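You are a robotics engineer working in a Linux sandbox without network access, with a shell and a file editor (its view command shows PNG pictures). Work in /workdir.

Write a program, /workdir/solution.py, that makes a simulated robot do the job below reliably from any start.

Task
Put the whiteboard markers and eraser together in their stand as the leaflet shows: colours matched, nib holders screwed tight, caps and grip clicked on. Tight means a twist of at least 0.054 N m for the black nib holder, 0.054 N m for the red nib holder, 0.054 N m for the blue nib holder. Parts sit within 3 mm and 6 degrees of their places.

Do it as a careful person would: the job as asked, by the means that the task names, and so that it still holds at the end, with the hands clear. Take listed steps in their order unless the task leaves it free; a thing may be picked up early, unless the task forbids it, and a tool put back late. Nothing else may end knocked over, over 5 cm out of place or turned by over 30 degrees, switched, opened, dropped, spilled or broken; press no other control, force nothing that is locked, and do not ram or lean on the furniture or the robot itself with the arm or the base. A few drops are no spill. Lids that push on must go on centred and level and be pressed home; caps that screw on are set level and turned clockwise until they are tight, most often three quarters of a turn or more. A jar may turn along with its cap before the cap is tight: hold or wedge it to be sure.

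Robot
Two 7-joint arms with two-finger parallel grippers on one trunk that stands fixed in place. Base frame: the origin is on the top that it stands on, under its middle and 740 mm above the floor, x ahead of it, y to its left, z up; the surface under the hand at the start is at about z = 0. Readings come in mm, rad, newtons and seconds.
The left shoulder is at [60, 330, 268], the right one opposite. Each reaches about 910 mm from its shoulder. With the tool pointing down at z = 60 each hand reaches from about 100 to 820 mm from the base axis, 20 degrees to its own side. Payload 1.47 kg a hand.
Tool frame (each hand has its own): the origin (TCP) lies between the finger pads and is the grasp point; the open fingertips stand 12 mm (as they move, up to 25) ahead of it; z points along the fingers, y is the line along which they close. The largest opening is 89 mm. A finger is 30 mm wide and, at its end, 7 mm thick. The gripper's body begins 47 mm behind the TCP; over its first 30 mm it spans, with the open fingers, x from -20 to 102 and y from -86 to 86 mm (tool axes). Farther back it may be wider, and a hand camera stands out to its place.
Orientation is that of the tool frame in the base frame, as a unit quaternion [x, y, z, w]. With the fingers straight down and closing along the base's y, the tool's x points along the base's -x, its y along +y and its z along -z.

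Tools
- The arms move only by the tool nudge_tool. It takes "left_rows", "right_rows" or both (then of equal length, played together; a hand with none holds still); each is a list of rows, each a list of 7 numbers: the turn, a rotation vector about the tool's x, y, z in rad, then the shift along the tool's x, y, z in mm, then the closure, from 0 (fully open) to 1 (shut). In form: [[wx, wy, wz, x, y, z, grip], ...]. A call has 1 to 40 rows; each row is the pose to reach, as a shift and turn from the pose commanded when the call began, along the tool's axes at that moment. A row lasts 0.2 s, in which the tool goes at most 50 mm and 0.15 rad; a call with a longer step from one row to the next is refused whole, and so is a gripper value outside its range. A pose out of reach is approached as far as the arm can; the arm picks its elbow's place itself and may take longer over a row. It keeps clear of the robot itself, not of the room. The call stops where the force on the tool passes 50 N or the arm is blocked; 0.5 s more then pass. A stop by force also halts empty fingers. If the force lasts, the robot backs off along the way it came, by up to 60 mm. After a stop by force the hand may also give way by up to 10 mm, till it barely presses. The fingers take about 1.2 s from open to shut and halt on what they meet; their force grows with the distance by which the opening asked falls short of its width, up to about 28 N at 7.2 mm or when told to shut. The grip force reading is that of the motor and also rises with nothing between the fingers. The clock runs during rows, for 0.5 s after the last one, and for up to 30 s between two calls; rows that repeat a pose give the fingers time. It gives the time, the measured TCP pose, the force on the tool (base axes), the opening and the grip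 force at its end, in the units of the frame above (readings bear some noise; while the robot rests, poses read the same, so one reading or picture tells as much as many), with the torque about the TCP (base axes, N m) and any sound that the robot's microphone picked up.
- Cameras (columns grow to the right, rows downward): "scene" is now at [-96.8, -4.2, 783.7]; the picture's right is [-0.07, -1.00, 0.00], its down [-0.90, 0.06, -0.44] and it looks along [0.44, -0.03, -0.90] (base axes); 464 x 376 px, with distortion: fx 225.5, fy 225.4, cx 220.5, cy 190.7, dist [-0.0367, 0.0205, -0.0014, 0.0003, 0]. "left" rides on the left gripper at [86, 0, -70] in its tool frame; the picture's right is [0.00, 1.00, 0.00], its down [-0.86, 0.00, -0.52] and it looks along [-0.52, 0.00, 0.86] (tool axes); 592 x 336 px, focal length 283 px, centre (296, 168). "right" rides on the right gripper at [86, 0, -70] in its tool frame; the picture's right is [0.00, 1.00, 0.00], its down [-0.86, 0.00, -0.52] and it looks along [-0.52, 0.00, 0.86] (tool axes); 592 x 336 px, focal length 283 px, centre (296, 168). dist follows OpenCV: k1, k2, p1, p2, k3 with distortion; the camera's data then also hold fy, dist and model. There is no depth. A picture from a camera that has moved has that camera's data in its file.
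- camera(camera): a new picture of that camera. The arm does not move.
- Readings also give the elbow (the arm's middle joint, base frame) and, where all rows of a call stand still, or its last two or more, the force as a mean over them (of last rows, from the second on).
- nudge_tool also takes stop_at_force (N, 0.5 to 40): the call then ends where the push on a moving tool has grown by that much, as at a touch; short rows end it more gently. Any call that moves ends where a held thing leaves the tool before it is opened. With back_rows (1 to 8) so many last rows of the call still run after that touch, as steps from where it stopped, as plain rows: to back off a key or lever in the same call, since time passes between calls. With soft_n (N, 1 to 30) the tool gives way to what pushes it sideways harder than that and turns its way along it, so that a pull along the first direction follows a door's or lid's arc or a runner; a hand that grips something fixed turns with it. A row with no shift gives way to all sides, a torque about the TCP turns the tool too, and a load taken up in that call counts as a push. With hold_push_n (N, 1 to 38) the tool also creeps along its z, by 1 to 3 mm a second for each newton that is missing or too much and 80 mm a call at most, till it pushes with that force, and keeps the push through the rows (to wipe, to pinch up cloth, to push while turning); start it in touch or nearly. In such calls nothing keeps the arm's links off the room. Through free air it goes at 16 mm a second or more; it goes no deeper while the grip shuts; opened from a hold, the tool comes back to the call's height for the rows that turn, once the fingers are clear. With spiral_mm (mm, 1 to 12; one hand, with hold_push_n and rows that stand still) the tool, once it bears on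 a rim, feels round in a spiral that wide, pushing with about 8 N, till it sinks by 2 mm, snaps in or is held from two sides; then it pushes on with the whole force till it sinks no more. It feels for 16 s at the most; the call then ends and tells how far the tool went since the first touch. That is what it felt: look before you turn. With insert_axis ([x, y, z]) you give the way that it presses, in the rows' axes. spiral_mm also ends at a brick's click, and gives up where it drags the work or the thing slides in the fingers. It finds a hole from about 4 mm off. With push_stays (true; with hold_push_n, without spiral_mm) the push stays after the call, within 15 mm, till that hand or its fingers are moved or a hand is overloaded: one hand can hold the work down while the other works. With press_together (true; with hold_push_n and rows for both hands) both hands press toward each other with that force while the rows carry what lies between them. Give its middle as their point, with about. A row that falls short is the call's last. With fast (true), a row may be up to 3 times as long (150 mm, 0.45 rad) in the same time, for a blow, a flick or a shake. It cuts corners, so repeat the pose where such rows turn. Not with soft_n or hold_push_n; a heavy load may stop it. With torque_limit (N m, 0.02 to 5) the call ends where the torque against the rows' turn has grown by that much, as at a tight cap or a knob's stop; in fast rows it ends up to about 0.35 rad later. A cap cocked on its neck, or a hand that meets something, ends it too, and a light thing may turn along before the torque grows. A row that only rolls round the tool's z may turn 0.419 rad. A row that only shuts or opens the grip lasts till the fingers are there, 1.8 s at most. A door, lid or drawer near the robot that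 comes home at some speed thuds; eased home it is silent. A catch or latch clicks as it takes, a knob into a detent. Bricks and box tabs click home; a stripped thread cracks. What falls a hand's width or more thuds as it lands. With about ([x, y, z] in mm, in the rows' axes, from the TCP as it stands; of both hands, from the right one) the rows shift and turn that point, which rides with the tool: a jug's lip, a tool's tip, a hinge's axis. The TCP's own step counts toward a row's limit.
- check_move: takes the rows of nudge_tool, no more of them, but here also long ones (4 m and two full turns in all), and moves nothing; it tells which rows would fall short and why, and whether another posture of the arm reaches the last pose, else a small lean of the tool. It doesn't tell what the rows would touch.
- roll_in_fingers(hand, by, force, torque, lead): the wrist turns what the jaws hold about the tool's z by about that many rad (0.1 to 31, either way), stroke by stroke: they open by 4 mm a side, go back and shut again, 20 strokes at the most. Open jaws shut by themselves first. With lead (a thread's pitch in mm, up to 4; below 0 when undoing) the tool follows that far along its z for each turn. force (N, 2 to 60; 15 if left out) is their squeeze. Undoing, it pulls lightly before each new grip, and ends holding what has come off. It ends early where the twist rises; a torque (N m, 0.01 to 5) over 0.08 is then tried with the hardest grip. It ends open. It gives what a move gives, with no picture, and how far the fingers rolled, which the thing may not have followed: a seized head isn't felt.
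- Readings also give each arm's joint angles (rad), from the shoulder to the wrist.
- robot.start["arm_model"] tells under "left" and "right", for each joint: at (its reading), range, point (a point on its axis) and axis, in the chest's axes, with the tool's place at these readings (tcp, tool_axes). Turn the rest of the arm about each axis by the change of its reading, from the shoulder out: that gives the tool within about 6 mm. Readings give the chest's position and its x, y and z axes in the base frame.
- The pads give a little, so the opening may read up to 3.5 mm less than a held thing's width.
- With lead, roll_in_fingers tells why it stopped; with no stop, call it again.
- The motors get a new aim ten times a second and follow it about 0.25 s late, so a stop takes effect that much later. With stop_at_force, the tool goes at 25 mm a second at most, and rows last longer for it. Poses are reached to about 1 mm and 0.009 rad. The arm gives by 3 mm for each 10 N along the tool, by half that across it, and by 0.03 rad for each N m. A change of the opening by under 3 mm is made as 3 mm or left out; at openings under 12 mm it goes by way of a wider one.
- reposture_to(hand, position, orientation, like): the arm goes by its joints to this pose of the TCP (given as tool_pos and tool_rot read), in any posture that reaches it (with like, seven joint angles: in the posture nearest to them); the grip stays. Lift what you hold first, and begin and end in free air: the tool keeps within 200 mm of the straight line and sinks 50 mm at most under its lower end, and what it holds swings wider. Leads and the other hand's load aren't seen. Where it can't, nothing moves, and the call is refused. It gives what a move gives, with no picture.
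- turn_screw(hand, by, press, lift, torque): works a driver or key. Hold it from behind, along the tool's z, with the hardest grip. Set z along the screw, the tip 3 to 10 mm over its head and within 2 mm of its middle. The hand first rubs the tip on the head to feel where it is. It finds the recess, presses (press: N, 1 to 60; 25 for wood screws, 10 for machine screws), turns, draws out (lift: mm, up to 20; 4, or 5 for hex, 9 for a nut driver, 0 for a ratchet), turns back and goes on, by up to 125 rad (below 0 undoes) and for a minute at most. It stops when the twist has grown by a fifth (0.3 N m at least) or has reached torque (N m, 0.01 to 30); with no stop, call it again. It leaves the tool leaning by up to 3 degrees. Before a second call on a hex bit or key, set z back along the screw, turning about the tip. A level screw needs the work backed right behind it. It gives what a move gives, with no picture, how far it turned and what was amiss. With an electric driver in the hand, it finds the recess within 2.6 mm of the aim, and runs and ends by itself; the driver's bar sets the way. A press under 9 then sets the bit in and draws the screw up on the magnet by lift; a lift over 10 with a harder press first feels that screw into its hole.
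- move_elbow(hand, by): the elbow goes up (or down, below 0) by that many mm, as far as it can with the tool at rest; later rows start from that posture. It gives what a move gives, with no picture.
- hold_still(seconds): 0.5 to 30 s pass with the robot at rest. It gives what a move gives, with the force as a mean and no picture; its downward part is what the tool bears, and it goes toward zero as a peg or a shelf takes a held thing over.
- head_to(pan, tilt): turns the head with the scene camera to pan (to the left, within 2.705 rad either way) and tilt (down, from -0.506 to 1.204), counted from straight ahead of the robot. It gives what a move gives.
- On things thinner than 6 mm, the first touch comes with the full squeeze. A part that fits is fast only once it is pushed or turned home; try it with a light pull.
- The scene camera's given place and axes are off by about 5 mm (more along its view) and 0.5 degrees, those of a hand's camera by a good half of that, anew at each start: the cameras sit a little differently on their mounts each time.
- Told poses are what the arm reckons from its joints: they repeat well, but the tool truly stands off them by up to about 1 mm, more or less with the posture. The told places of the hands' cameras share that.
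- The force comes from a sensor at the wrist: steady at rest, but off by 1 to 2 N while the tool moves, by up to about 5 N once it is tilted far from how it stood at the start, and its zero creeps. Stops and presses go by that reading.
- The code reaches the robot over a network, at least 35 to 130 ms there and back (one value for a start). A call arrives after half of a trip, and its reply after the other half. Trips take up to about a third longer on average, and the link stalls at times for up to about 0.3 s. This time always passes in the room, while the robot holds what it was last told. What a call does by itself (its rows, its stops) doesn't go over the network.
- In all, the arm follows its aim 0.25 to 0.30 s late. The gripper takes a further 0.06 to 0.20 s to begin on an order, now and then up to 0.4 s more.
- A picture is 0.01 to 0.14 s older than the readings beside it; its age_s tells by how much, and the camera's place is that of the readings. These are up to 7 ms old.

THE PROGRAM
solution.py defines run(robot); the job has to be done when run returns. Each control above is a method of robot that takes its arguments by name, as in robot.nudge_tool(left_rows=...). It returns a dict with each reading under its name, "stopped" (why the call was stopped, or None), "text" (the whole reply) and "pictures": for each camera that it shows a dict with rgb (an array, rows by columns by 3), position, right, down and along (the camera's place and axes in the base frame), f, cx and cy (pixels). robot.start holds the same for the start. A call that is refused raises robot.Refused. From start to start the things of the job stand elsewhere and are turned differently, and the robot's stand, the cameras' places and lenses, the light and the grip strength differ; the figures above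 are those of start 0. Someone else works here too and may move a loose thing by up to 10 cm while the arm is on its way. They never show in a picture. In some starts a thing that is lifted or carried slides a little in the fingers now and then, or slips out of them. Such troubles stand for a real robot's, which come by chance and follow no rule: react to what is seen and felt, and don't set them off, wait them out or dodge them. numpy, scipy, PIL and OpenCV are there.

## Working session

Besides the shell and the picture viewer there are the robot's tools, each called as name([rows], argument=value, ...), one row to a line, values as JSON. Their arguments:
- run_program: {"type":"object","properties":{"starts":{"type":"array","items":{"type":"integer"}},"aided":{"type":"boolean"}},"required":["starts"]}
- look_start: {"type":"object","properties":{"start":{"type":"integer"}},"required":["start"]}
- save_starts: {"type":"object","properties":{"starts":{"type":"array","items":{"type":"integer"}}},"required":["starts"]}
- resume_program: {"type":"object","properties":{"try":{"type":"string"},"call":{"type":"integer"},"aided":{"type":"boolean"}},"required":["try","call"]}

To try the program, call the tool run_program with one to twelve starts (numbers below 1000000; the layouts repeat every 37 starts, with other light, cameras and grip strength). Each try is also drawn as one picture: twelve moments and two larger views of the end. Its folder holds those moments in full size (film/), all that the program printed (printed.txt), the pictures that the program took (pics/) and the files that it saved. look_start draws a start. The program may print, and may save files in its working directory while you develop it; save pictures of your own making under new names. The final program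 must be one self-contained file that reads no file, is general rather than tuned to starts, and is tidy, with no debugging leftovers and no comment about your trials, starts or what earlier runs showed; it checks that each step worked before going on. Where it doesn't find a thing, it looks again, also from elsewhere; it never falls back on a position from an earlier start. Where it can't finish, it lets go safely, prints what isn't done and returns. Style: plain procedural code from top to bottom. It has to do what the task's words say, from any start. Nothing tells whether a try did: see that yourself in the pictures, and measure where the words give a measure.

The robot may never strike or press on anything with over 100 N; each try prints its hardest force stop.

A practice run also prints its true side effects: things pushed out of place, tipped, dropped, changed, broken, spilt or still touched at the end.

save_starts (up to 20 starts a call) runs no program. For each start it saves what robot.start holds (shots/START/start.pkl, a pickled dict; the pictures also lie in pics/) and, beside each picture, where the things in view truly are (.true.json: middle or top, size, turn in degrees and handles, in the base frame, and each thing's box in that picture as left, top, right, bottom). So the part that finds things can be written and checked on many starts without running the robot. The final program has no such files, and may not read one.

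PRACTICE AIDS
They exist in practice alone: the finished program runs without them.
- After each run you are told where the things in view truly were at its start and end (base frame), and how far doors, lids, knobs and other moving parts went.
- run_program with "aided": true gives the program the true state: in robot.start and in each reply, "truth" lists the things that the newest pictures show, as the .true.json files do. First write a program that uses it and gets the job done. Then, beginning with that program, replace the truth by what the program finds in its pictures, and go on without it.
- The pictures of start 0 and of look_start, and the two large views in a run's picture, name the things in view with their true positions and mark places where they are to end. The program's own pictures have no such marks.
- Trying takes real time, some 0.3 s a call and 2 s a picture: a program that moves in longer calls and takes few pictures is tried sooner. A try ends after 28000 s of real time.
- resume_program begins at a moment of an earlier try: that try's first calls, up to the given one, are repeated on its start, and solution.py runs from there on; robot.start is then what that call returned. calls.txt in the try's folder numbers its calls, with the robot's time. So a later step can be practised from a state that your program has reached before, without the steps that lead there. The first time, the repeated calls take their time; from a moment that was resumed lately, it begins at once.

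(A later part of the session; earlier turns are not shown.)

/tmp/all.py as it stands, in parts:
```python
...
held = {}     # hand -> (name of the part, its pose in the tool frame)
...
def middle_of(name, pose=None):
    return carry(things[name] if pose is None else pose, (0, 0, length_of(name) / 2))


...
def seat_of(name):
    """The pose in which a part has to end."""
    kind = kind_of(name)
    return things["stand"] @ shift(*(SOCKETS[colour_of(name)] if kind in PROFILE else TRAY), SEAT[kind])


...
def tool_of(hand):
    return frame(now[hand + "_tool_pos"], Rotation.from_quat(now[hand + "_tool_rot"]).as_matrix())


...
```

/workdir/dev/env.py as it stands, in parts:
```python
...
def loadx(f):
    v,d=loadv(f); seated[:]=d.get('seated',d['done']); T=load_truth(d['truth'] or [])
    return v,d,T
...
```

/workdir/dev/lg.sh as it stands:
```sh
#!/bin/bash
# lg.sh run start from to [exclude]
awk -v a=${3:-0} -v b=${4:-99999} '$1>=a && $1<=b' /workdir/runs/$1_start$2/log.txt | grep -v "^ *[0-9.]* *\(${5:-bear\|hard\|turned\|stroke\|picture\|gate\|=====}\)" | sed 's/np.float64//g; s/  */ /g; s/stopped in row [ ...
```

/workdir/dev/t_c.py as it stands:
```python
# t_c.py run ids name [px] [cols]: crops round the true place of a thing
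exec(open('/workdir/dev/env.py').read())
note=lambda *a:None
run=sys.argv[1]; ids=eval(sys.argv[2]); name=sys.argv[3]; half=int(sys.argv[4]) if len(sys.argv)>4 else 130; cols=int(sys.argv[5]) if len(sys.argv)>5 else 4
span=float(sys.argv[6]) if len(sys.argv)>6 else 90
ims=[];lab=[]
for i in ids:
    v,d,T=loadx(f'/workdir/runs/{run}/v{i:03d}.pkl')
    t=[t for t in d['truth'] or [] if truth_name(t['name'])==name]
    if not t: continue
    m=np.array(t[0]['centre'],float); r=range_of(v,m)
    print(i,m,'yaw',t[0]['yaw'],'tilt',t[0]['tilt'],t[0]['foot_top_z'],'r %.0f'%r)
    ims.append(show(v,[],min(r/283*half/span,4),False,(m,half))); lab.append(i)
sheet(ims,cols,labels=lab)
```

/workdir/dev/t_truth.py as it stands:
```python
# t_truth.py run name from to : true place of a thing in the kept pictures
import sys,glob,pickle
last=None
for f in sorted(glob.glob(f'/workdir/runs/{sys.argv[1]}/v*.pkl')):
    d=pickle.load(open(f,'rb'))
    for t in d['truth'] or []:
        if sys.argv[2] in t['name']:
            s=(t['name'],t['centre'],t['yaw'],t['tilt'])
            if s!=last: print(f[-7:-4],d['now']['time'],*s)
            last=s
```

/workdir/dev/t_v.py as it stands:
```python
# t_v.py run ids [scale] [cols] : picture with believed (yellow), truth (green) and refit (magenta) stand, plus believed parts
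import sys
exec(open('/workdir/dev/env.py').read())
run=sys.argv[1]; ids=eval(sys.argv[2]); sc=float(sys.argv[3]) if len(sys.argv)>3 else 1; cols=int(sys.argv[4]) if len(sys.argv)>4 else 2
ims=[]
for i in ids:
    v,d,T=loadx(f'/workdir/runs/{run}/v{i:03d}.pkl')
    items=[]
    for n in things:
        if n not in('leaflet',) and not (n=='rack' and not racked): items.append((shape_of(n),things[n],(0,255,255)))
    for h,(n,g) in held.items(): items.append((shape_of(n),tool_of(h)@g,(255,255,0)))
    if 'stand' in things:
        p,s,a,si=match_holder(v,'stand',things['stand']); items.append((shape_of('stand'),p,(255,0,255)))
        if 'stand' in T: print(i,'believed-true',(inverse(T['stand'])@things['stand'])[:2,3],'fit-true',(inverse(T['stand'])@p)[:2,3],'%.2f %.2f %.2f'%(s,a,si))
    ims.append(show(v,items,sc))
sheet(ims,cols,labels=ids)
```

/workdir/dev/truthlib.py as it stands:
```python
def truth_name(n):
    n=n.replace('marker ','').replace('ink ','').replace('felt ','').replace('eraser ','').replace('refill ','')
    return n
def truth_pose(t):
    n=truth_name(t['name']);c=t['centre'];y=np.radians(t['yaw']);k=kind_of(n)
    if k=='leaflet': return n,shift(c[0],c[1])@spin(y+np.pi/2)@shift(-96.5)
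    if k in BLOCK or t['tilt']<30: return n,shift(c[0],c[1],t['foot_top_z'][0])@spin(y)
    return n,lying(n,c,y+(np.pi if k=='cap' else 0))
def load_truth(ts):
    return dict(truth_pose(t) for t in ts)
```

```bash
cd /workdir; python dev/t_truth.py 046_start367 "black ink"; python dev/t_truth.py 046_start367 "black marker barrel"; python dev/t_v.py 046_start367 "[16,17,19,20]" 1.3 2; python - <<'EOF'
exec(open('/workdir/dev/env.py').read())
v,d,T=loadx('/workdir/runs/046_start367/v017.pkl')
n,g=held['right']; p=tool_of('right')@g; print(p[:3,3],middle_of(n,p),p[:3,2],tool_of('right')[:3,:3],seat_of(n)[:3,3])
print([ (t['centre'],t['tilt'],t['foot_top_z']) for t in d['truth'] if 'black ink' in t['name']])
EOF
```

```text
001 5.3 black ink cartridge [205.0, 110.0, 49.0] -84.0 0
014 179.6 black ink cartridge [205.0, 110.0, 49.0] -83.0 0
017 221.5 black ink cartridge [225.0, -313.0, 157.0] -73.0 1
018 265.4 black ink cartridge [223.0, -318.0, 157.0] -73.0 4
019 267.2 black ink cartridge [224.0, -314.0, 156.0] -73.0 3
020 309.8 black ink cartridge [179.0, -319.0, 64.0] -86.0 58
022 316.1 black ink cartridge [179.0, -319.0, 63.0] -87.0 58
023 318.6 black ink cartridge [179.0, -319.0, 63.0] -87.0 59
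024 343.4 black ink cartridge [179.0, -320.0, 63.0] -88.0 59
025 359.3 black ink cartridge [180.0, -320.0, 61.0] -90.0 62
026 366.4 black ink cartridge [151.0, -361.0, 6.0] -146.0 90
001 5.3 black marker barrel [143.0, 159.0, 48.0] -84.0 0
008 80.1 black marker barrel [225.0, -312.0, 97.0] 151.0 0
009 91.5 black marker barrel [226.0, -312.0, 51.0] 150.0 0
018 265.4 black marker barrel [226.0, -311.0, 51.0] 151.0 0
020 309.8 black marker barrel [227.0, -311.0, 51.0] 154.0 3
021 313.9 black marker barrel [227.0, -311.0, 51.0] 155.0 3
024 343.4 black marker barrel [227.0, -311.0, 51.0] 158.0 3
025 359.3 black marker barrel [227.0, -311.0, 51.0] 161.0 3
026 366.4 black marker barrel [225.0, -312.0, 51.0] 161.0 0
16 believed-true [-1.53  0.3 ] fit-true [-1.77  1.32] 1.00 1.00 0.10
17 believed-true [-1.53  0.3 ] fit-true [-1.6   0.45] 0.99 0.99 0.60
19 believed-true [-1.57  0.48] fit-true [-1.49  0.33] 1.00 0.99 0.66
20 believed-true [-1.49  0.33] fit-true [-1.81  0.4 ] 1.00 0.98 0.34
[ 225.37 -313.47  112.37] [ 225.72 -313.22  156.37] [0.01 0.01 1.  ] [[ 0.94  0.18 -0.3 ]
 [ 0.17 -0.98 -0.06]
 [-0.3   0.   -0.95]] [ 225.87 -313.03   12.  ]
[([225.0, -313.0, 157.0], 1, [113.0, 201.0])]
```

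View /workdir/view/a.png

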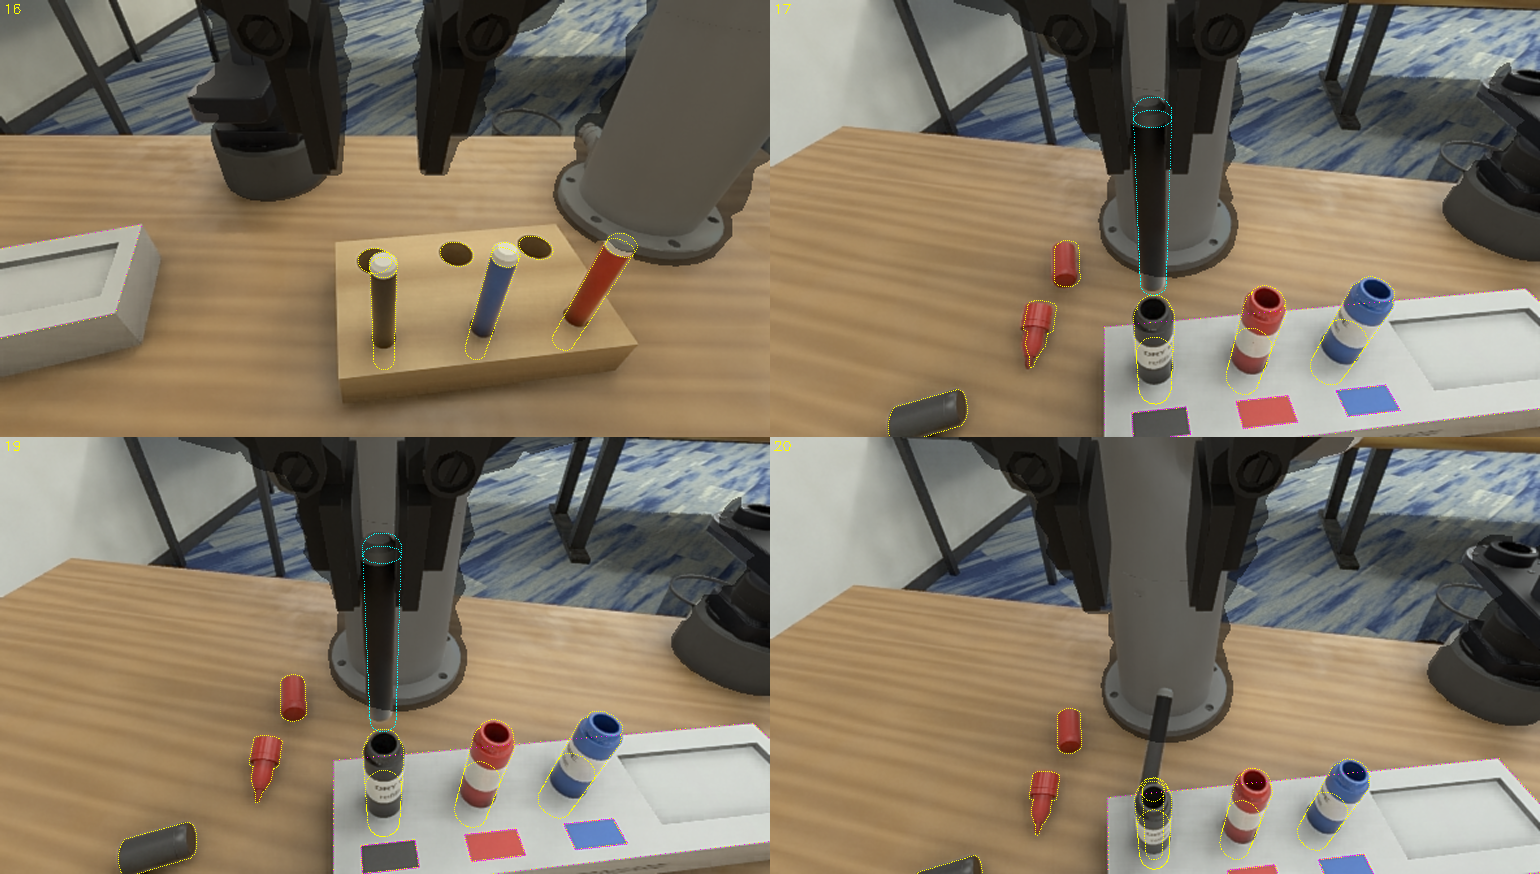

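```bash
cd /workdir; W=150 dev/lg.sh 046 350 786 851 'bear\|noted\|shade' | head -40; python dev/t_truth.py 046_start350 "blue nib" | tail -7; python dev/t_truth.py 046_start350 "blue ink" | tail -3;  python dev/t_truth.py 046_start350 "blue marker barrel" | tail -3; grep calibrate runs/046_start350/log.txt
```

```text
 792.2 gripped blue nib holder left 20.8 [ 0.64 -0.72 -0.21] [ 0.6 -0.5 0.3]
 802.3 picture 46 left
 802.3 follow stand [ 5.93 -2.48] -0.1 sup 0.97 agr 1.00 sight 0.31 r 213 steep 0.97
 804.3 picture 47 left
 804.3 follow stand [-0.17 -0.21] -0.0 sup 0.97 agr 1.00 sight 0.35 r 212 steep 0.97
 808.5 felt True -1.9 [ 1. -0.3 3.4]
 813.4 down nib holder True [-0.27 0.13 1.6 ] [-0.1 -0.4 1.4] 20.8
 814.4 tap -0.3 [281.8 -29.6] [ 0.8 0.2 10.3]
 816.0 tap -0.6 [283.4 -29.5] [0.2 0.1 9.6]
 817.6 tap -0.6 [282.3 -28.6] [ 0.5 -0.4 11.5]
 819.2 tap -0.6 [280.7 -28.8] [ 1. 0.2 10.4]
 820.9 tap -0.4 [281.3 -31. ] [ 0.7 -0.2 10.3]
 822.5 tap -0.5 [282.5 -31.2] [ 1. 0.2 11.2]
 846.8 picture 48 right
 846.8 follow stand [-1.92 -1.09] -0.1 sup 0.99 agr 0.98 sight 0.72 r 229 steep 0.92
 846.8 shown blue nib holder 0.00
 846.8 picture 49 right
 846.8 follow stand [ 0.01 -0.06] 0.0 sup 0.99 agr 0.98 sight 0.73 r 230 steep 0.92
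 846.8 shown blue nib holder 0.00
 850.6 picture 50 right
 850.6 follow stand [-0.45 0.05] 0.0 sup 1.00 agr 0.98 sight 0.73 r 289 steep 0.90
 850.6 shown blue nib holder 0.00
 850.6 NOT IN PLACE blue nib holder
 850.6 find 1 blue nib holder spot [200. -50. 10.] doubt 1697
001 12.1 blue nib holder [167.0, -224.0, 9.0] -125.0 105
044 771.8 blue nib holder [379.0, -133.0, 80.0] 106.0 100
045 785.8 blue nib holder [377.0, -133.0, 9.0] 124.0 105
046 802.3 blue nib holder [261.0, -46.0, 141.0] 21.0 1
047 804.3 blue nib holder [264.0, -41.0, 141.0] 21.0 0
048 846.8 blue nib holder [331.0, 13.0, 9.0] 39.0 105
071 987.6 blue nib holder [331.0, 13.0, 9.0] 40.0 105
013 146.1 blue ink cartridge [295.0, 284.0, 49.0] -73.0 0
025 302.0 blue ink cartridge [264.0, -44.0, 156.0] -84.0 1
026 315.3 blue ink cartridge [263.0, -45.0, 56.0] -96.0 0
017 198.1 blue marker barrel [264.0, -44.0, 51.0] -86.0 0
026 315.3 blue marker barrel [263.0, -45.0, 51.0] -85.0 0
048 846.8 blue marker barrel [263.0, -45.0, 51.0] -86.0 0
   0.0 calibrate left 0.94 [1.48 1.01 1.24]
   0.0 calibrate right 0.94 [ 3.19 -3.5  -4.07]
```

```bash
cd /workdir; python dev/t_v.py 046_start350 "[45,46,47,48]" 1.3 2; awk '$1>=808 && $1<=847' runs/046_start350/log.txt | grep -v " tap " | cut -c1-140; ls runs/046_start350/film | head -20; awk '$2>=800 && $2<=830' runs/046_start350/calls.txt | head -5; sed -n 1,3p runs/046_start350/calls.txt | cut -c1-200
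```

```text
45 believed-true [-0.08  1.66] fit-true [-3.45  2.71] 0.78 1.00 0.31
46 believed-true [-3.45  2.71] fit-true [2.47 0.2 ] 0.97 1.00 0.31
47 believed-true [2.47 0.2 ] fit-true [ 2.3  -0.01] 0.97 1.00 0.35
48 believed-true [ 2.3  -0.01] fit-true [ 0.38 -1.09] 0.99 0.98 0.72
 808.5 felt True -1.9 [ 1.  -0.3  3.4]
 813.4 down nib holder True [-0.27  0.13  1.6 ] [-0.1 -0.4  1.4] 20.8
 824.9    bear [0. 0. 0.] [0.  0.  0.4] [-0.1  1.1  0.8] []
 846.8 picture 48 right
 846.8    follow stand [-1.92 -1.09] -0.1 sup 0.99 agr 0.98 sight 0.72 r 229 steep 0.92
 846.8    noted pad ['[ 1.9  0.1 -2. ]'] r 324 
 846.8    shown blue nib holder 0.00
 846.8 picture 49 right
 846.8    follow stand [ 0.01 -0.06] 0.0 sup 0.99 agr 0.98 sight 0.73 r 230 steep 0.92
 846.8    noted pad ['[ 1.9  0.1 -2. ]'] r 324 
 846.8    shown blue nib holder 0.00
00_0s.png
01_40s.png
02_83s.png
03_144s.png
04_211s.png
05_302s.png
06_417s.png
07_573s.png
08_750s.png
09_927s.png
10_1083s.png
11_1171s.png
467 800.2 s reposture_to
468 802.3 s nudge_tool
469 802.4 s camera
470 803.5 s nudge_tool
471 804.3 s nudge_tool
1 3.7 s reposture_to
2 5.3 s reposture_to
3 6.8 s reposture_to
```

View /workdir/view/a.png

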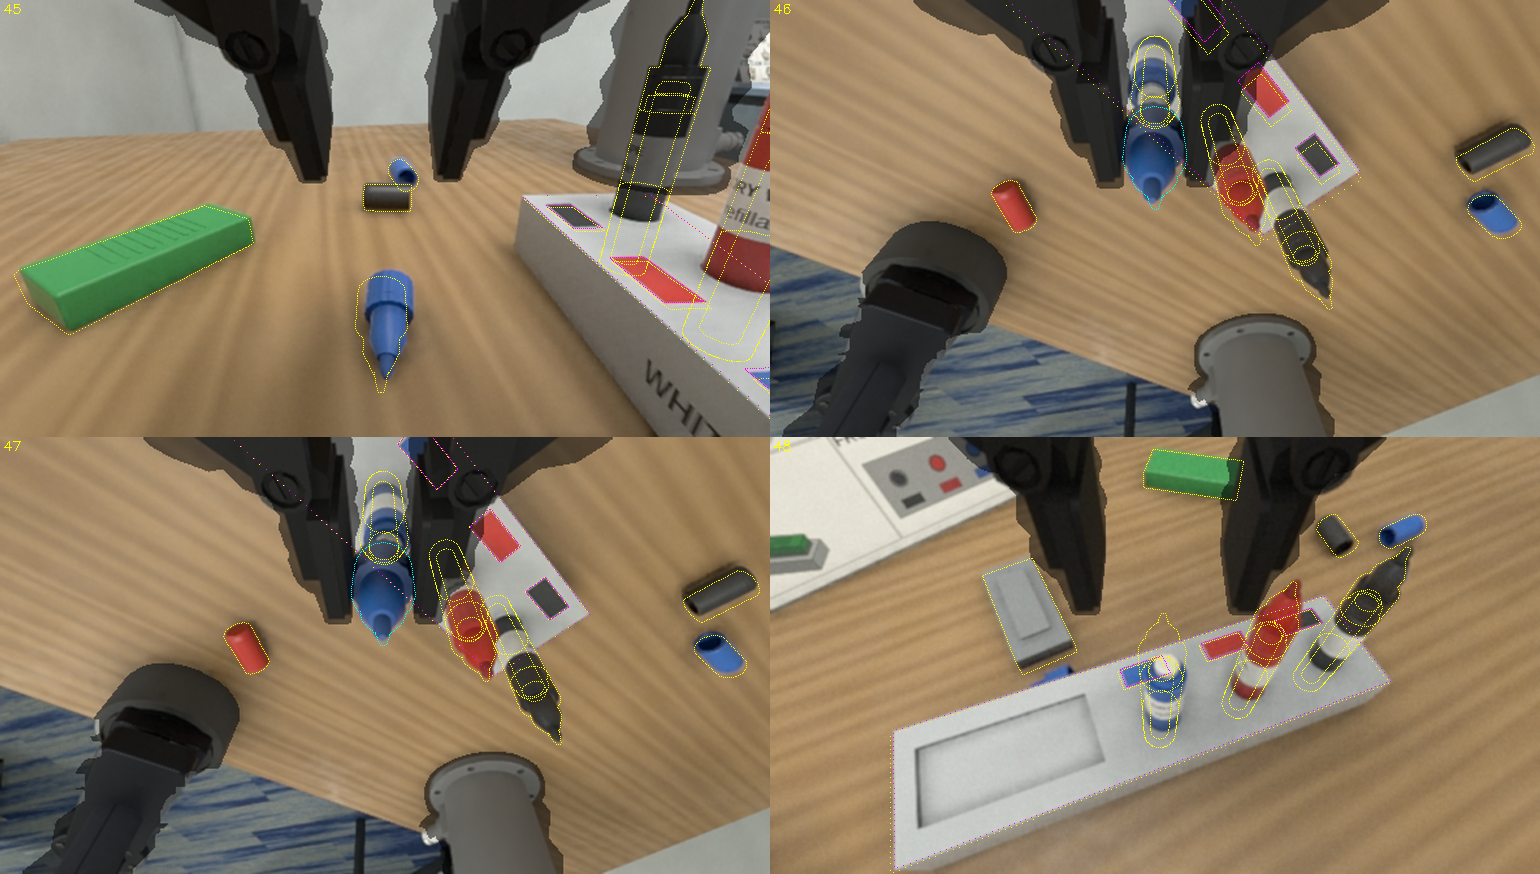

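```bash
cd /workdir; python - <<'EOF'
import glob,re
rows=[]
for f in sorted(glob.glob('/workdir/runs/0[34]*_start*/log.txt')):
    if int(f.split('/')[-2][:3])<33: continue
    cur=None;name=''
    for l in open(f):
        w=l.split()
        if '=====' in l: name=l
        if 'nib holder' not in name: continue
        if w[1]=='felt': cur=[f.split('/')[-2][1:].replace('_start',':'),w[3]];rows.append(cur)
        elif w[1]=='down' and cur:
            z=re.findall(r'\[([^\]]*)\]',l)[0].split()[2]; cur.append('h%.1f'%float(z)); cur.append(0)
        elif w[1]=='tap' and cur and len(cur)>2: cur[-1]+=1
        elif 'NOT IN' in l and cur: cur.append('NOT')
a=[r for r in rows if len(r)==4]; b=[r for r in rows if len(r)!=4]
print(len(a),'no sink:',' '.join(sorted((r[2][1:] for r in a),key=float)))
for r in sorted(b,key=lambda r:float(r[2][1:]) if len(r)>2 else 99): print(*r,end=' | ')
EOF
```

```text
74 no sink: -0.8 -0.7 -0.7 -0.6 -0.6 -0.6 -0.6 -0.5 -0.5 -0.5 -0.5 -0.5 -0.5 -0.4 -0.4 -0.4 -0.4 -0.4 -0.3 -0.3 -0.3 -0.3 -0.3 -0.3 -0.3 -0.2 -0.2 -0.2 -0.2 -0.2 -0.2 -0.2 -0.1 -0.1 -0.1 -0.1 -0.1 -0.1 -0.1 -0.1 0.0 -0.0 0.0 0.0 0.0 0.0 0.0 -0.0 0.0 -0.0 0.0 0.1 0.1 0.1 0.1 0.1 0.2 0.2 0.2 0.4 0.6 1.0 1.1 1.1 1.1 1.2 1.2 1.3 1.7 7.1 7.6 7.7 8.7 22.5
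39:101 10.5 h-3.1 5 h-4.4 0 | 46:346 2.9 h0.7 4 h-0.6 6 | 46:363 -0.2 h0.8 4 h-0.7 6 | 39:122 1.8 h0.9 1 h-0.1 6 | 39:133 -1.0 h0.9 5 h-0.6 6 | 46:336 -0.6 h0.9 2 h-0.2 6 | 33:58 -1.3 h1.0 4 h-0.3 6 | 39:103 -0.1 h1.0 6 h-0.2 6 | 46:363 -0.2 h1.0 2 h-0.4 6 | 46:363 0.6 h1.0 2 h-0.2 6 | 39:100 0.2 h1.1 3 h-0.7 6 | 39:122 2.2 h1.1 5 h-0.6 6 | 33:51 0.5 h1.2 6 h-0.2 6 | 33:52 1.1 h1.2 1 h0.1 6 | 46:304 -0.0 h1.2 4 h-0.4 6 | 46:336 0.3 h1.2 2 h-0.4 6 | 33:62 -1.3 h1.3 2 h-0.2 6 | 39:105 4.3 h1.3 6 h0.0 6 | 46:304 -0.6 h1.3 4 h-0.1 6 | 33:56 1.4 h1.4 2 h-0.4 6 | 45:100 -0.5 h1.5 3 h0.1 6 | 46:336 -1.0 h1.5 6 h0.0 6 | 39:106 -0.4 h1.6 1 h-0.3 6 | 46:350 -1.9 h1.6 6 NOT | 39:103 -0.8 h1.7 3 h0.5 6 | 45:110 0.5 h1.7 2 h0.1 6 | 45:100 0.2 h1.8 4 h0.0 6 | 45:101 0.5 h1.8 1 h-0.5 6 | 45:303 0.8 h1.8 5 h-0.1 6 | 46:367 1.3 h1.8 1 h-0.2 6 | 33:52 1.6 h2.1 5 h0.5 6 | 45:300 1.9 h2.2 2 h0.2 6 | 39:100 0.7 h2.5 2 h0.4 6 | 46:346 -0.0 h2.5 1 h0.2 6 | 39:102 -2.2 h2.7 2 h0.6 6 | 45:100 -0.2 h3.6 2 h1.8 6 | 39:101 -5.8 h5.8 3 h-0.1 6 | 33:57 -6.0 h6.3 8 h0.3 6 NOT | 33:57 -6.2 h6.3 8 h0.3 5 h-0.9 6 | 39:101 -3.4 h6.5 5 h4.8 23 | 46:350 -1.3 h6.5 1 h1.3 6 NOT | 39:101 14.8 h7.7 23 h6.3 9 h4.9 4 h3.5 4 h1.6 1 h-0.7 2 NOT | 39:105 5.1 | 39:105 3.8 | 
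```

```bash
cd /workdir; grep -H "LOST" runs/0[234]*_start*/log.txt | grep -v "^runs/03[678]" | sed 's/runs.//; s/.log.txt//; s/  */ /g' | cut -c1-80; python dev/t_truth.py 046_start349 "grip" | cut -c1-90; sed -n 1,57p src/40_vision.py
```

```text
026_start13:2751.8 LOST grip [320. -9.7 44. ]
029_start33: 273.9 LOST blue cartridge [270.8 308.2 156.4]
030_start48: 627.7 LOST red nib holder [145.5 20. 110.6]
033_start59: 507.9 LOST red barrel [441.4 230.8 52.2]
039_start102:1187.8 LOST grip [ 516.8 -227. 98.7]
039_start105: 990.4 LOST pad [474.4 -41.3 86.4]
045_start101:1232.6 LOST pad [ 466.2 -100. 96.4]
046_start101: 625.6 LOST blue nib holder [ 212.8 -229.1 101.1]
046_start335:1023.7 LOST pad [267.3 -15.7 120.4]
046_start349: 956.5 LOST blue cap [ 302.1 -183.8 183.2]
046_start349:1293.9 LOST grip [ 536.4 -375.8 311. ]
046_start349:1833.2 LOST grip [ 393.2 -154.8 102.6]
046_start349:1851.5 LOST grip [372.9 -99.1 87.6]
001 11.1 eraser grip [372.0, -477.0, 10.0] 42.0 0
066 1280.2 eraser grip [415.0, -506.0, 10.0] 61.0 0
068 1308.1 eraser grip [545.0, -419.0, 10.0] 54.0 180
070 1327.5 eraser grip [130.0, 36.0, 75.0] 134.0 176
071 1374.1 eraser grip [131.0, 39.0, 59.0] 133.0 180
072 1393.4 eraser grip [132.0, 36.0, 59.0] 133.0 180
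074 1416.0 eraser grip [131.0, 32.0, 59.0] 134.0 180
076 1430.7 eraser grip [380.0, -12.0, 78.0] 91.0 174
077 1440.8 eraser grip [381.0, -13.0, 10.0] 92.0 180
078 1455.2 eraser grip [130.0, 37.0, 78.0] 134.0 179
079 1502.9 eraser grip [131.0, 32.0, 80.0] 134.0 179
080 1504.2 eraser grip [130.0, 38.0, 79.0] 133.0 178
081 1552.6 eraser grip [135.0, 31.0, 79.0] 133.0 178
082 1553.7 eraser grip [130.0, 37.0, 80.0] 133.0 178
083 1607.3 eraser grip [380.0, -9.0, 81.0] 83.0 179
084 1617.0 eraser grip [381.0, -9.0, 10.0] 83.0 180
085 1629.8 eraser grip [132.0, 36.0, 77.0] 133.0 180
086 1678.1 eraser grip [132.0, 33.0, 77.0] 134.0 180
087 1679.2 eraser grip [131.0, 37.0, 76.0] 134.0 180
088 1726.1 eraser grip [135.0, 29.0, 77.0] 133.0 180
089 1727.2 eraser grip [131.0, 38.0, 77.0] 133.0 179
090 1779.1 eraser grip [381.0, -10.0, 81.0] 103.0 180
092 1807.5 eraser grip [381.0, -10.0, 67.0] 123.0 171
093 1815.4 eraser grip [261.0, 110.0, 68.0] 119.0 171
094 1823.3 eraser grip [261.0, 170.0, 67.0] 98.0 171
095 1838.6 eraser grip [377.0, -82.0, 10.0] 75.0 180
097 1855.1 eraser grip [378.0, -81.0, 10.0] 76.0 180
099 1871.5 eraser grip [131.0, 34.0, 78.0] 134.0 180
100 1920.3 eraser grip [132.0, 31.0, 77.0] 134.0 180
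101 1921.4 eraser grip [131.0, 37.0, 78.0] 133.0 180
102 1969.6 eraser grip [134.0, 29.0, 77.0] 133.0 180
103 1970.7 eraser grip [131.0, 36.0, 77.0] 133.0 180
104 2062.9 eraser grip [380.0, -191.0, 80.0] 86.0 180
106 2085.1 eraser grip [132.0, 37.0, 77.0] 134.0 180
107 2209.0 eraser grip [128.0, 30.0, 77.0] 133.0 180
108 2210.2 eraser grip [131.0, 36.0, 76.0] 133.0 180
109 2257.3 eraser grip [135.0, 29.0, 76.0] 133.0 180
110 2258.5 eraser grip [131.0, 36.0, 77.0] 133.0 180
111 2312.9 eraser grip [380.0, -190.0, 78.0] 93.0 177
112 2322.7 eraser grip [381.0, -191.0, 10.0] 93.0 180
113 2337.1 eraser grip [132.0, 36.0, 77.0] 133.0 180
114 2383.9 eraser grip [133.0, 32.0, 77.0] 133.0 180
115 2431.8 eraser grip [135.0, 28.0, 77.0] 133.0 180
116 2433.8 eraser grip [131.0, 37.0, 77.0] 133.0 180
117 2488.9 eraser grip [379.0, -191.0, 80.0] 107.0 180
119 2512.1 eraser grip [131.0, 35.0, 75.0] 133.0 177
120 2577.3 eraser grip [128.0, 35.0, 59.0] 133.0 180
121 2596.8 eraser grip [127.0, 30.0, 59.0] 133.0 180
123 2619.8 eraser grip [127.0, 25.0, 59.0] 133.0 180
125 2632.7 eraser grip [100.0, -50.0, 22.0] 134.0 90
# ----------------------------------------------------------------------------------------- vision
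# A shape is a list of (colour, pieces); a piece is a set of points whose convex hull is solid.

def ramp(values, zero, one):
    return np.clip((values - zero) / (one - zero), 0, 1)


def balance_on_wood(camera, smooth):
    """Colour gains by the table's wood, which is the warmest tint that fills a good share of a picture."""
    pixels, levels = smooth[::2, ::2].reshape(-1, 3), np.arange(-0.1, 1.4, 0.04)
    red, green, blue = pixels.T
    warmth = np.where((green > 35) & (red < 2.1 * green), np.log(red / blue), -9)
    shares = (abs(warmth - levels[:, None]) < 0.12).mean(1)
    wooden = abs(warmth - 0.05 - levels[np.argmax(shares * np.exp(4 * levels) * (shares > 0.06))]) < 0.24
    gains = WOOD / np.median(pixels[wooden] if wooden.any() else pixels, 0)
    change = gains / balance.setdefault(camera, gains)
    if wooden.mean() > 0.08 and change[0] < 1.35 * change[2]:
        balance[camera] = gains
    return balance[camera].astype(np.float32)


def colour_maps(camera, rgb):
    """The balanced picture, and how much each pixel is of each colour."""
    smooth = cv2.GaussianBlur(rgb.astype(np.float32), (0, 0), 0.7) + 1
    gains = balance_on_wood(camera, smooth)
    level = smooth.mean(2) * gains[1]
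    red, green, blue = np.log(smooth * gains + 0.06).transpose(2, 0, 1)
    warmth = red - blue
    maps = {"red": ramp(red - green, 0.45, 0.65), "blue": ramp(warmth, -0.1, -0.3) * ramp(blue - green, 0, 0.1),
            "green": ramp(np.minimum(green - red, green - blue), 0.08, 0.22)}
    dull = (1 - maps["red"]) * (1 - maps["blue"]) * (1 - maps["green"])
    plain = dull * ramp(warmth, 0.43, 0.29)
    wood = dull * ramp(warmth, 0.33, 0.47) * ramp(level, 0.3, 0.45)
    shaded = dull * (ramp(level, 0.55, 0.42) + ramp(level, 0.3, 0.2)) / 2
    maps.update(plain=plain, black=np.maximum(plain * ramp(level, 1.0, 0.75), shaded),
                light=plain * ramp(level, 0.95, 1.25), dark=ramp(level, 0.7, 0.45), wood=wood, any=1 - wood)
    return cv2.GaussianBlur(rgb * gains, (0, 0), 0.5), maps


def project(view, points):
    local = carry(view["to_camera"], points)
    return local[..., :2] / np.maximum(local[..., 2:], 1) * view["focal"] + view["centre"]


def on_level(view, pixels, height):
    """Where the rays through pixels meet a level."""
    rays = (np.asarray(pixels, float) - view["centre"]) / view["focal"]
    rays = np.concatenate([rays, np.ones(rays.shape[:-1] + (1,))], -1) @ view["pose"][:3, :3].T
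    eye = view["pose"][:3, 3]
    return eye + rays * ((height - eye[2]) / np.minimum(rays[..., 2], -0.02))[..., None]


def sample(image, pixels):
    pixels = np.clip(pixels, -50, 5000).astype(np.float32)
    return cv2.remap(image, pixels[..., 0], pixels[..., 1], cv2.INTER_LINEAR)
```

```bash
cd /workdir; sed -n 75,111p src/40_vision.py; sed -n 161,275p src/40_vision.py
```

```text
def rings(profile, x=0.0, y=0.0):
    angles = np.linspace(0, 2 * np.pi, 24, endpoint=False)
    return np.array([(x + r * np.cos(a), y + r * np.sin(a), z) for z, r in profile for a in angles])


BALL = rings([(-1, 0), (-0.7, 0.74), (0, 1.03), (0.7, 0.74), (1, 0)])[::2]


def finger_pads(width):
    tips, half = fingertips(width) - 0.5, width / 2 + 0.7
    rim = [(end * x, tips - back) for end in (1, -1) for x, back in ((15.4, 42), (15.4, 3.2), (14.5, 1), (12.3, 0))]
    return [np.array([(x, side * y, z) for x, z in rim for y in (half, half + 6.2)]) for side in (1, -1)]


def feet_pieces():
    pieces = [carry(frame(row[:3], row[3:12].reshape(3, 3)),
                    (box(*zip(-row[12:15], row[12:15]))[:, None] + BALL * row[15]).reshape(-1, 3))
              for row in np.vstack([MAST[2:4], FEET[1::2]])]
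    return pieces + [rings([(0, 49), (47, 49)], -2)] + [rings([(0, 65), (11, 65)], x, y) for x, y, _ in SHOULDER.values()]


def robot_pieces(camera):
    pieces = [spot + BALL * 28 for spot in np.linspace(*POLE, 25)]
    for hand in HANDS:
        width = width_of(hand)
        balls = hand_balls(width)
        if hand == camera:
            balls = balls[balls[:, 4] > 0][len(PALM_BALLS):]
            pieces += [carry(tool_of(hand), pad) for pad in finger_pads(width)]
            shank = np.vstack([box((-16, 16), (width / 2, width / 2 + thick), [fingertips(width) - back])
                               for thick, back in ((7, 9), (13, 70))])
            pieces += [carry(tool_of(hand), shank * (1, side, 1)) for side in (1, -1)]
        centres, radii, _ = arm_balls(hand, joints_of(hand)[None], balls)
        pieces += [centre + BALL * (radius + (2 if hand == camera else 6)) for centre, radius in zip(centres[0], radii)]
    return pieces




def racked_shape_of(name):
    """What shows well of a part in the rack, or of its empty slot."""
    if name not in racked:
        return "dark", [rings([(BLOCK["rack"][2] - RACK_FLOOR, thickness_of(name) / 2 + 0.6)])]
    if kind_of(name) == "cartridge":
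        return shape_of(name)[1]
    return "any", [np.maximum(piece, (-99, -99, BAND[0])) for piece in body_of(name, np.eye(4))]


def body_of(name, pose=None):
    """Convex pieces, in the base frame, of all that a thing hides."""
    kind, pose = kind_of(name), things[name] if pose is None else pose
    if kind in BLOCK:
        length, width, height = BLOCK[kind]
        pieces = [box((-length / 2, length / 2), (-width / 2, width / 2), (0, height))]
    elif kind == "leaflet":
        pieces = [np.vstack([shape_of(name)[0][1][0], box([LEAFLET_FOOT], (-210, 210), [0])])]
    else:
        pieces = [rings(piece) for piece in PROFILE[kind]]
    return [carry(pose, piece) for piece in pieces]


def outline(view, pieces, pose, spacing=2.0):
    """Points along the silhouette of a union of pieces, and their outward directions in the picture."""
    hulls = []
    for piece in pieces:
        pixels = np.clip(project(view, carry(pose, piece)), -3000, 3000)
        order = cv2.convexHull(pixels.astype(np.float32), returnPoints=False)[:, 0]
        edges = np.roll(pixels[order], -1, 0) - pixels[order]
        lengths = np.linalg.norm(edges, axis=1) + 1e-9
        hulls.append((piece[order], pixels[order], lengths, edges[:, ::-1] * (1, -1) / lengths[:, None]))
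    points, normals = [], []
    for i, (corners, _, lengths, outward) in enumerate(hulls):
        ends = np.cumsum(lengths)
        count = int(np.clip(ends[-1] / spacing, 12, 240))
        along = (np.arange(count) + 0.5) * ends[-1] / count
        edge = np.searchsorted(ends, along)
        share = (1 - (ends[edge] - along) / lengths[edge])[:, None]
        spots = corners[edge] * (1 - share) + np.roll(corners, -1, 0)[edge] * share
        pixels, keep = project(view, carry(pose, spots)) + outward[edge], np.ones(count, bool)
        for _, rim, _, faces in hulls[:i] + hulls[i + 1:]:
            keep &= (pixels @ faces.T - (rim * faces).sum(1)).max(1) > 0
        points.append(spots[keep])
        normals.append(outward[edge][keep])
    return np.vstack(points), np.vstack(normals)


def edges_of(view, seen, shape, pose, span):
    """For outline points that are in sight: where they are, their normals, and how far off their edge lies."""
    steps = np.arange(-span - 3, span + 3.1, 0.5)
    middle, found = np.arange(6, len(steps) - 6), [np.zeros((1, 7))]
    for colour, pieces in shape:
        points, normals = outline(view, pieces, pose)
        if not len(points):
            continue
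        points = carry(pose, points)
        lines = project(view, points)[:, None] + normals[:, None] * steps[:, None]
        sight, member, rgb = sample(seen, lines), sample(view["maps"][colour], lines), sample(view["rgb"], lines)
        change = np.linalg.norm(rgb[:, 2:] - rgb[:, :-2], axis=2)
        leaving = sum(member[:, middle - k] - member[:, middle + k] for k in (3, 4, 5)) / 3
        merit = ramp(leaving, 0.25, 0.7) * change[:, middle - 1] * (sight[:, middle - 3] * sight[:, middle + 3] > 0.9)
        best = np.argmax(merit / (1 + (steps[middle] / (span + 1)) ** 2), 1)
        around = middle[best][:, None] + np.arange(-2, 3)
        weights = np.take_along_axis(change, around - 1, 1) ** 3 + 1e-12
        offsets = np.where(merit.max(1) > 0.015, (steps[around] * weights).sum(1) / weights.sum(1), np.nan)
        in_sight = (sight[:, len(steps) // 2] > 0.9) & (carry(view["to_camera"], points)[:, 2] > 20)
        found.append(np.c_[points, normals, offsets, in_sight])
    found = np.vstack(found)
    return found[found[:, 6] > 0, :6], found[:, 6].mean()


def fit(view, shape, pose, pivot, leeway, seen=None, spans=(8, 5, 3, 2, 2)):
    """Move a pose about a pivot, by about the leeway (3 shifts, 3 turns), till the shape lies on the picture.

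    Gives the pose, the share of the outline in sight that found its edge, and the share that is in sight.
    """
    seen, leeway = view["seen"] if seen is None else seen, np.array(leeway, float) + 1e-6
    change, moved, support, sight = np.zeros(6), pose, 0.0, 0.0
    for span in spans:
        edges, sight = edges_of(view, seen, shape, moved, span)
        hits = edges[np.isfinite(edges[:, 5])]
        if len(hits) < 6:
            return moved, 0.0, sight
        points, normals, offsets = hits[:, :3], hits[:, 3:5], hits[:, 5]
        motions = list(pivot[:3, :3].T) + [np.cross(axis, points - pivot[:3, 3]) for axis in pivot[:3, :3].T]
        pixels = project(view, points)
        slopes = np.column_stack([((project(view, points + 1e-3 * motion) - pixels) * normals).sum(1) * 1e3
                                  for motion in motions])
        step = np.zeros(6)
        for scale in (0.8, 0.4, 0.25):
            weights = 0.3 / (1 + ((offsets - slopes @ step) / max(scale * span, 0.6)) ** 2) ** 2
            step = np.linalg.solve((slopes.T * weights) @ slopes + np.diag(leeway ** -2),
                                   (slopes.T * weights) @ offsets - change / leeway ** 2)
        change += step
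        moved = pivot @ frame(change[:3], Rotation.from_rotvec(change[3:]).as_matrix()) @ inverse(pivot) @ pose
        support = (abs(offsets - slopes @ step) < 1.3).sum() / len(edges)
    return moved, support, sight


def fit_on_table(view, shape, pose, middle, seen=None, spans=(8, 5, 3, 2, 2)):
    return fit(view, shape, pose, frame(middle), (10, 10, 0, 0, 0, 0.3), seen, spans)


def calibrate(view):
    """Correct a hand camera's place by where it sees its own open fingers."""
    hand = view["camera"]
    tool, shape = tool_of(hand), [("black", finger_pads(width_of(hand)))]
    tips = covered(view, [carry(tool, np.maximum(pad, (-99, -99, 1))) for pad in shape[0][1]], 14)
    tips *= 1 - covered(view, [carry(tool, box((14, 16), (side * 49, side * 60), (-30, -5))) for side in (1, -1)], 10)
    seeming, support, _ = fit(view, shape, tool, view["pose"], (3, 3, 3, 0.004, 0.004, 0.005), tips, (12, 8, 4, 2, 2))
    note("calibrate", hand, "%.2f" % support, (inverse(tool) @ seeming)[:3, 3])  # dbg
    if support > calibration[hand]:
        change = view["to_camera"] @ tool @ inverse(seeming) @ view["pose"]
```

```bash
cd /workdir; python dev/t_c.py 046_start349 "[65,67,68,69,77,95,96,125,126,127,128,129]" grip 130 4 75 | cut -c1-80
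```

```text
65 [ 372. -477.   10.] yaw 42.0 tilt 0 [0.0, 20.0] r 169
67 [ 415. -506.   10.] yaw 61.0 tilt 0 [0.0, 20.0] r 171
68 [ 545. -419.   10.] yaw 54.0 tilt 180 [0.0, 20.0] r 273
69 [ 545. -419.   10.] yaw 54.0 tilt 180 [0.0, 20.0] r 169
77 [381. -13.  10.] yaw 92.0 tilt 180 [0.0, 20.0] r 172
95 [377. -82.  10.] yaw 75.0 tilt 180 [0.0, 20.0] r 234
96 [377. -82.  10.] yaw 75.0 tilt 180 [0.0, 20.0] r 170
125 [100. -50.  22.] yaw 134.0 tilt 90 [0.0, 44.0] r 217
126 [100. -50.  22.] yaw 134.0 tilt 90 [0.0, 44.0] r 217
127 [100. -50.  22.] yaw 134.0 tilt 90 [0.0, 44.0] r 286
128 [100. -50.  22.] yaw 134.0 tilt 90 [0.0, 44.0] r 333
129 [100. -50.  22.] yaw 134.0 tilt 90 [0.0, 44.0] r 279
```

View /workdir/view/a.png

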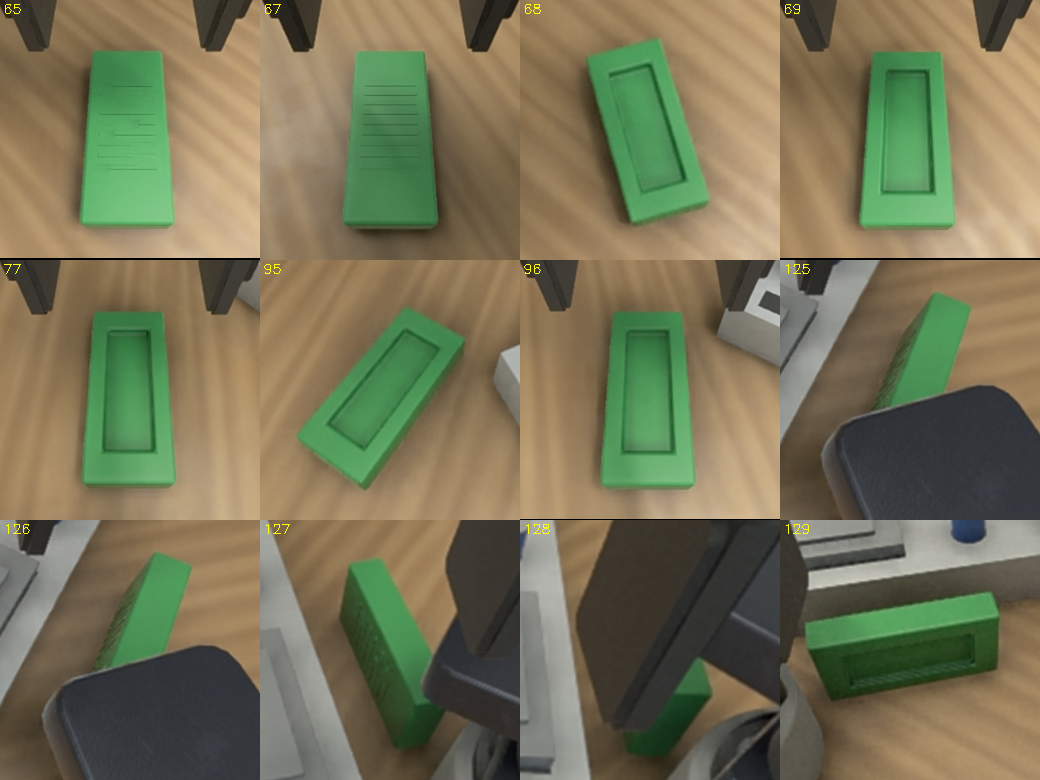

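```bash
cd /workdir
sed -n 276,320p src/40_vision.py; cat dev/exp_drop.py; cat dev/build.sh; cat dev/sub.py
```

```text
        mounting[hand], calibration[hand] = mounting.get(hand, np.eye(4)) @ change, support


def over_table(points, inset=0.0):
    pose, half = room["table"]
    return (abs(carry(inverse(pose), points)[..., :2]) < half - inset).all(-1)


def search(views, template, step, headings, inset=0.0):
    """The place and heading on the table where a template's points (colour, x, y, z, weight) match best."""
    pad = int(max(np.hypot(x, y) for _, x, y, _, _ in template) / step) + 2
    pose, half = room["table"]
    corners = carry(pose, box((-half[0], half[0]), (-half[1], half[1]), [0]))
    xs, ys = (np.arange(corners[:, i].min() - pad * step, corners[:, i].max() + pad * step, step) for i in (0, 1))
    grid = np.stack(np.meshgrid(xs, ys, [0.0], indexing="ij"), -1)[:, :, 0]
    evidence = {}
    for height in {z for _, _, _, z, _ in template}:
        pixels = [project(view, grid + height * UP) for view in views]
        sights = [sample(view["seen"], spots) / np.linalg.norm(grid - view["pose"][:3, 3], axis=2) ** 2 * 1e6
                  for view, spots in zip(views, pixels)]
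        for colour in {hue for hue, _, _, z, _ in template if z == height}:
            total = sum((2 * sample(view["maps"][colour], spots) - 1) * sight for view, spots, sight in zip(views, pixels, sights))
            evidence[colour, height] = (total / (sum(sights) + 0.05)).astype(np.float32)
    inner = grid[pad:-pad, pad:-pad]
    allowed, best = over_table(inner, inset), (-np.inf, None)
    for heading in headings:
        score = np.zeros(inner.shape[:2], np.float32)
        for colour, x, y, z, weight in template:
            i, j = np.round(rotation_z(heading)[:2, :2] @ (x, y) / step).astype(int) + pad
            score += weight * evidence[colour, z][i:i + score.shape[0], j:j + score.shape[1]]
        score[~allowed] = -np.inf
        if score.max() > best[0]:
            best = score.max(), frame(inner.reshape(-1, 3)[score.argmax()]) @ spin(heading)
    return best[0] / sum(abs(point[4]) for point in template), best[1]


def find_table(views):
    xs = np.arange(-1300, 1301, 8.0)
    grid = np.stack(np.meshgrid(xs + 300, xs, [0.0], indexing="ij"), -1)[:, :, 0]
    wood, hidden = np.zeros(grid.shape[:2], bool), np.hypot(grid[..., 0], grid[..., 1]) < 1000
    for view in views:
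        pixels = project(view, grid)
        sight = sample(view["seen"], pixels) > 0.5
        wood |= sight & (sample(view["maps"]["wood"] * (1 - view["maps"]["dark"]), pixels) > 0.7)
        hidden &= ~sight


real_put_in, DROPS = put_in, {}


def put_in(robot, hand):
    name, grasp = held[hand]
    if name in DROPS:
        where = DROPS.pop(name)
        if where == 1:
            plan = plan_seating(hand, name, grasp); arrive(robot, plan)
            glide(robot, hand, shift(*luck.uniform(-25, 25, 2)) @ tool_of(hand))
        elif where == 2:
            plan = plan_laying(hand); arrive(robot, plan)
            glide(robot, hand, shift(*luck.uniform(-25, 25, 2), 40) @ tool_of(hand))
        else:
            glide(robot, hand, shift(*luck.uniform(-30, 30, 2), 35) @ tool_of(hand))
        note("DROP", name, where, tool_of(hand)[:3, 3])
        set_fingers(robot, hand, 45); set_fingers(robot, hand, 0)
        return False
    return real_put_in(robot, hand)


def run(robot):
    global luck
    ROBOT[0] = robot
    luck = np.random.default_rng(int(abs(robot.start["left_tool_pos"][0] * 10)))
    DROPS.update({PARTS[luck.integers(3)]: luck.integers(3), PARTS[3 + luck.integers(3)]: luck.integers(3)})
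    get_bearings(robot)
    for _, step_parts in itertools.groupby(PARTS[:6], kind_of):
        for name in 2 * list(step_parts):
            if name not in done: note("=====", name)
            if name not in done and RESTS_ON[name] in done + ["stand"] and fit_part(robot, name):
                done.append(name)
                things[name] = seat_of(name)
    for hand in HANDS:
        stand_aside(robot, hand)
    take_picture(robot, "scene"); note("FINAL", done)
#!/bin/bash
# build.sh        -> solution.py with logging ;  build.sh final -> stripped
cd /workdir/src
if [ "$1" = final ]; then cat 10_* [2-9]*.py | grep -v '# dbg$' > ../solution.py
else cat 10_* 05_* [2-9]*.py ../dev/truthlib.py > ../solution.py; fi
cd ..; python3 -m py_compile solution.py && rm -rf __pycache__; wc -l solution.py
def sub(f,a,b,n=1):
    s=open('/workdir/src/'+f).read();assert a in s,(f,a);open('/workdir/src/'+f,'w').write(s.replace(a,b,n))
```

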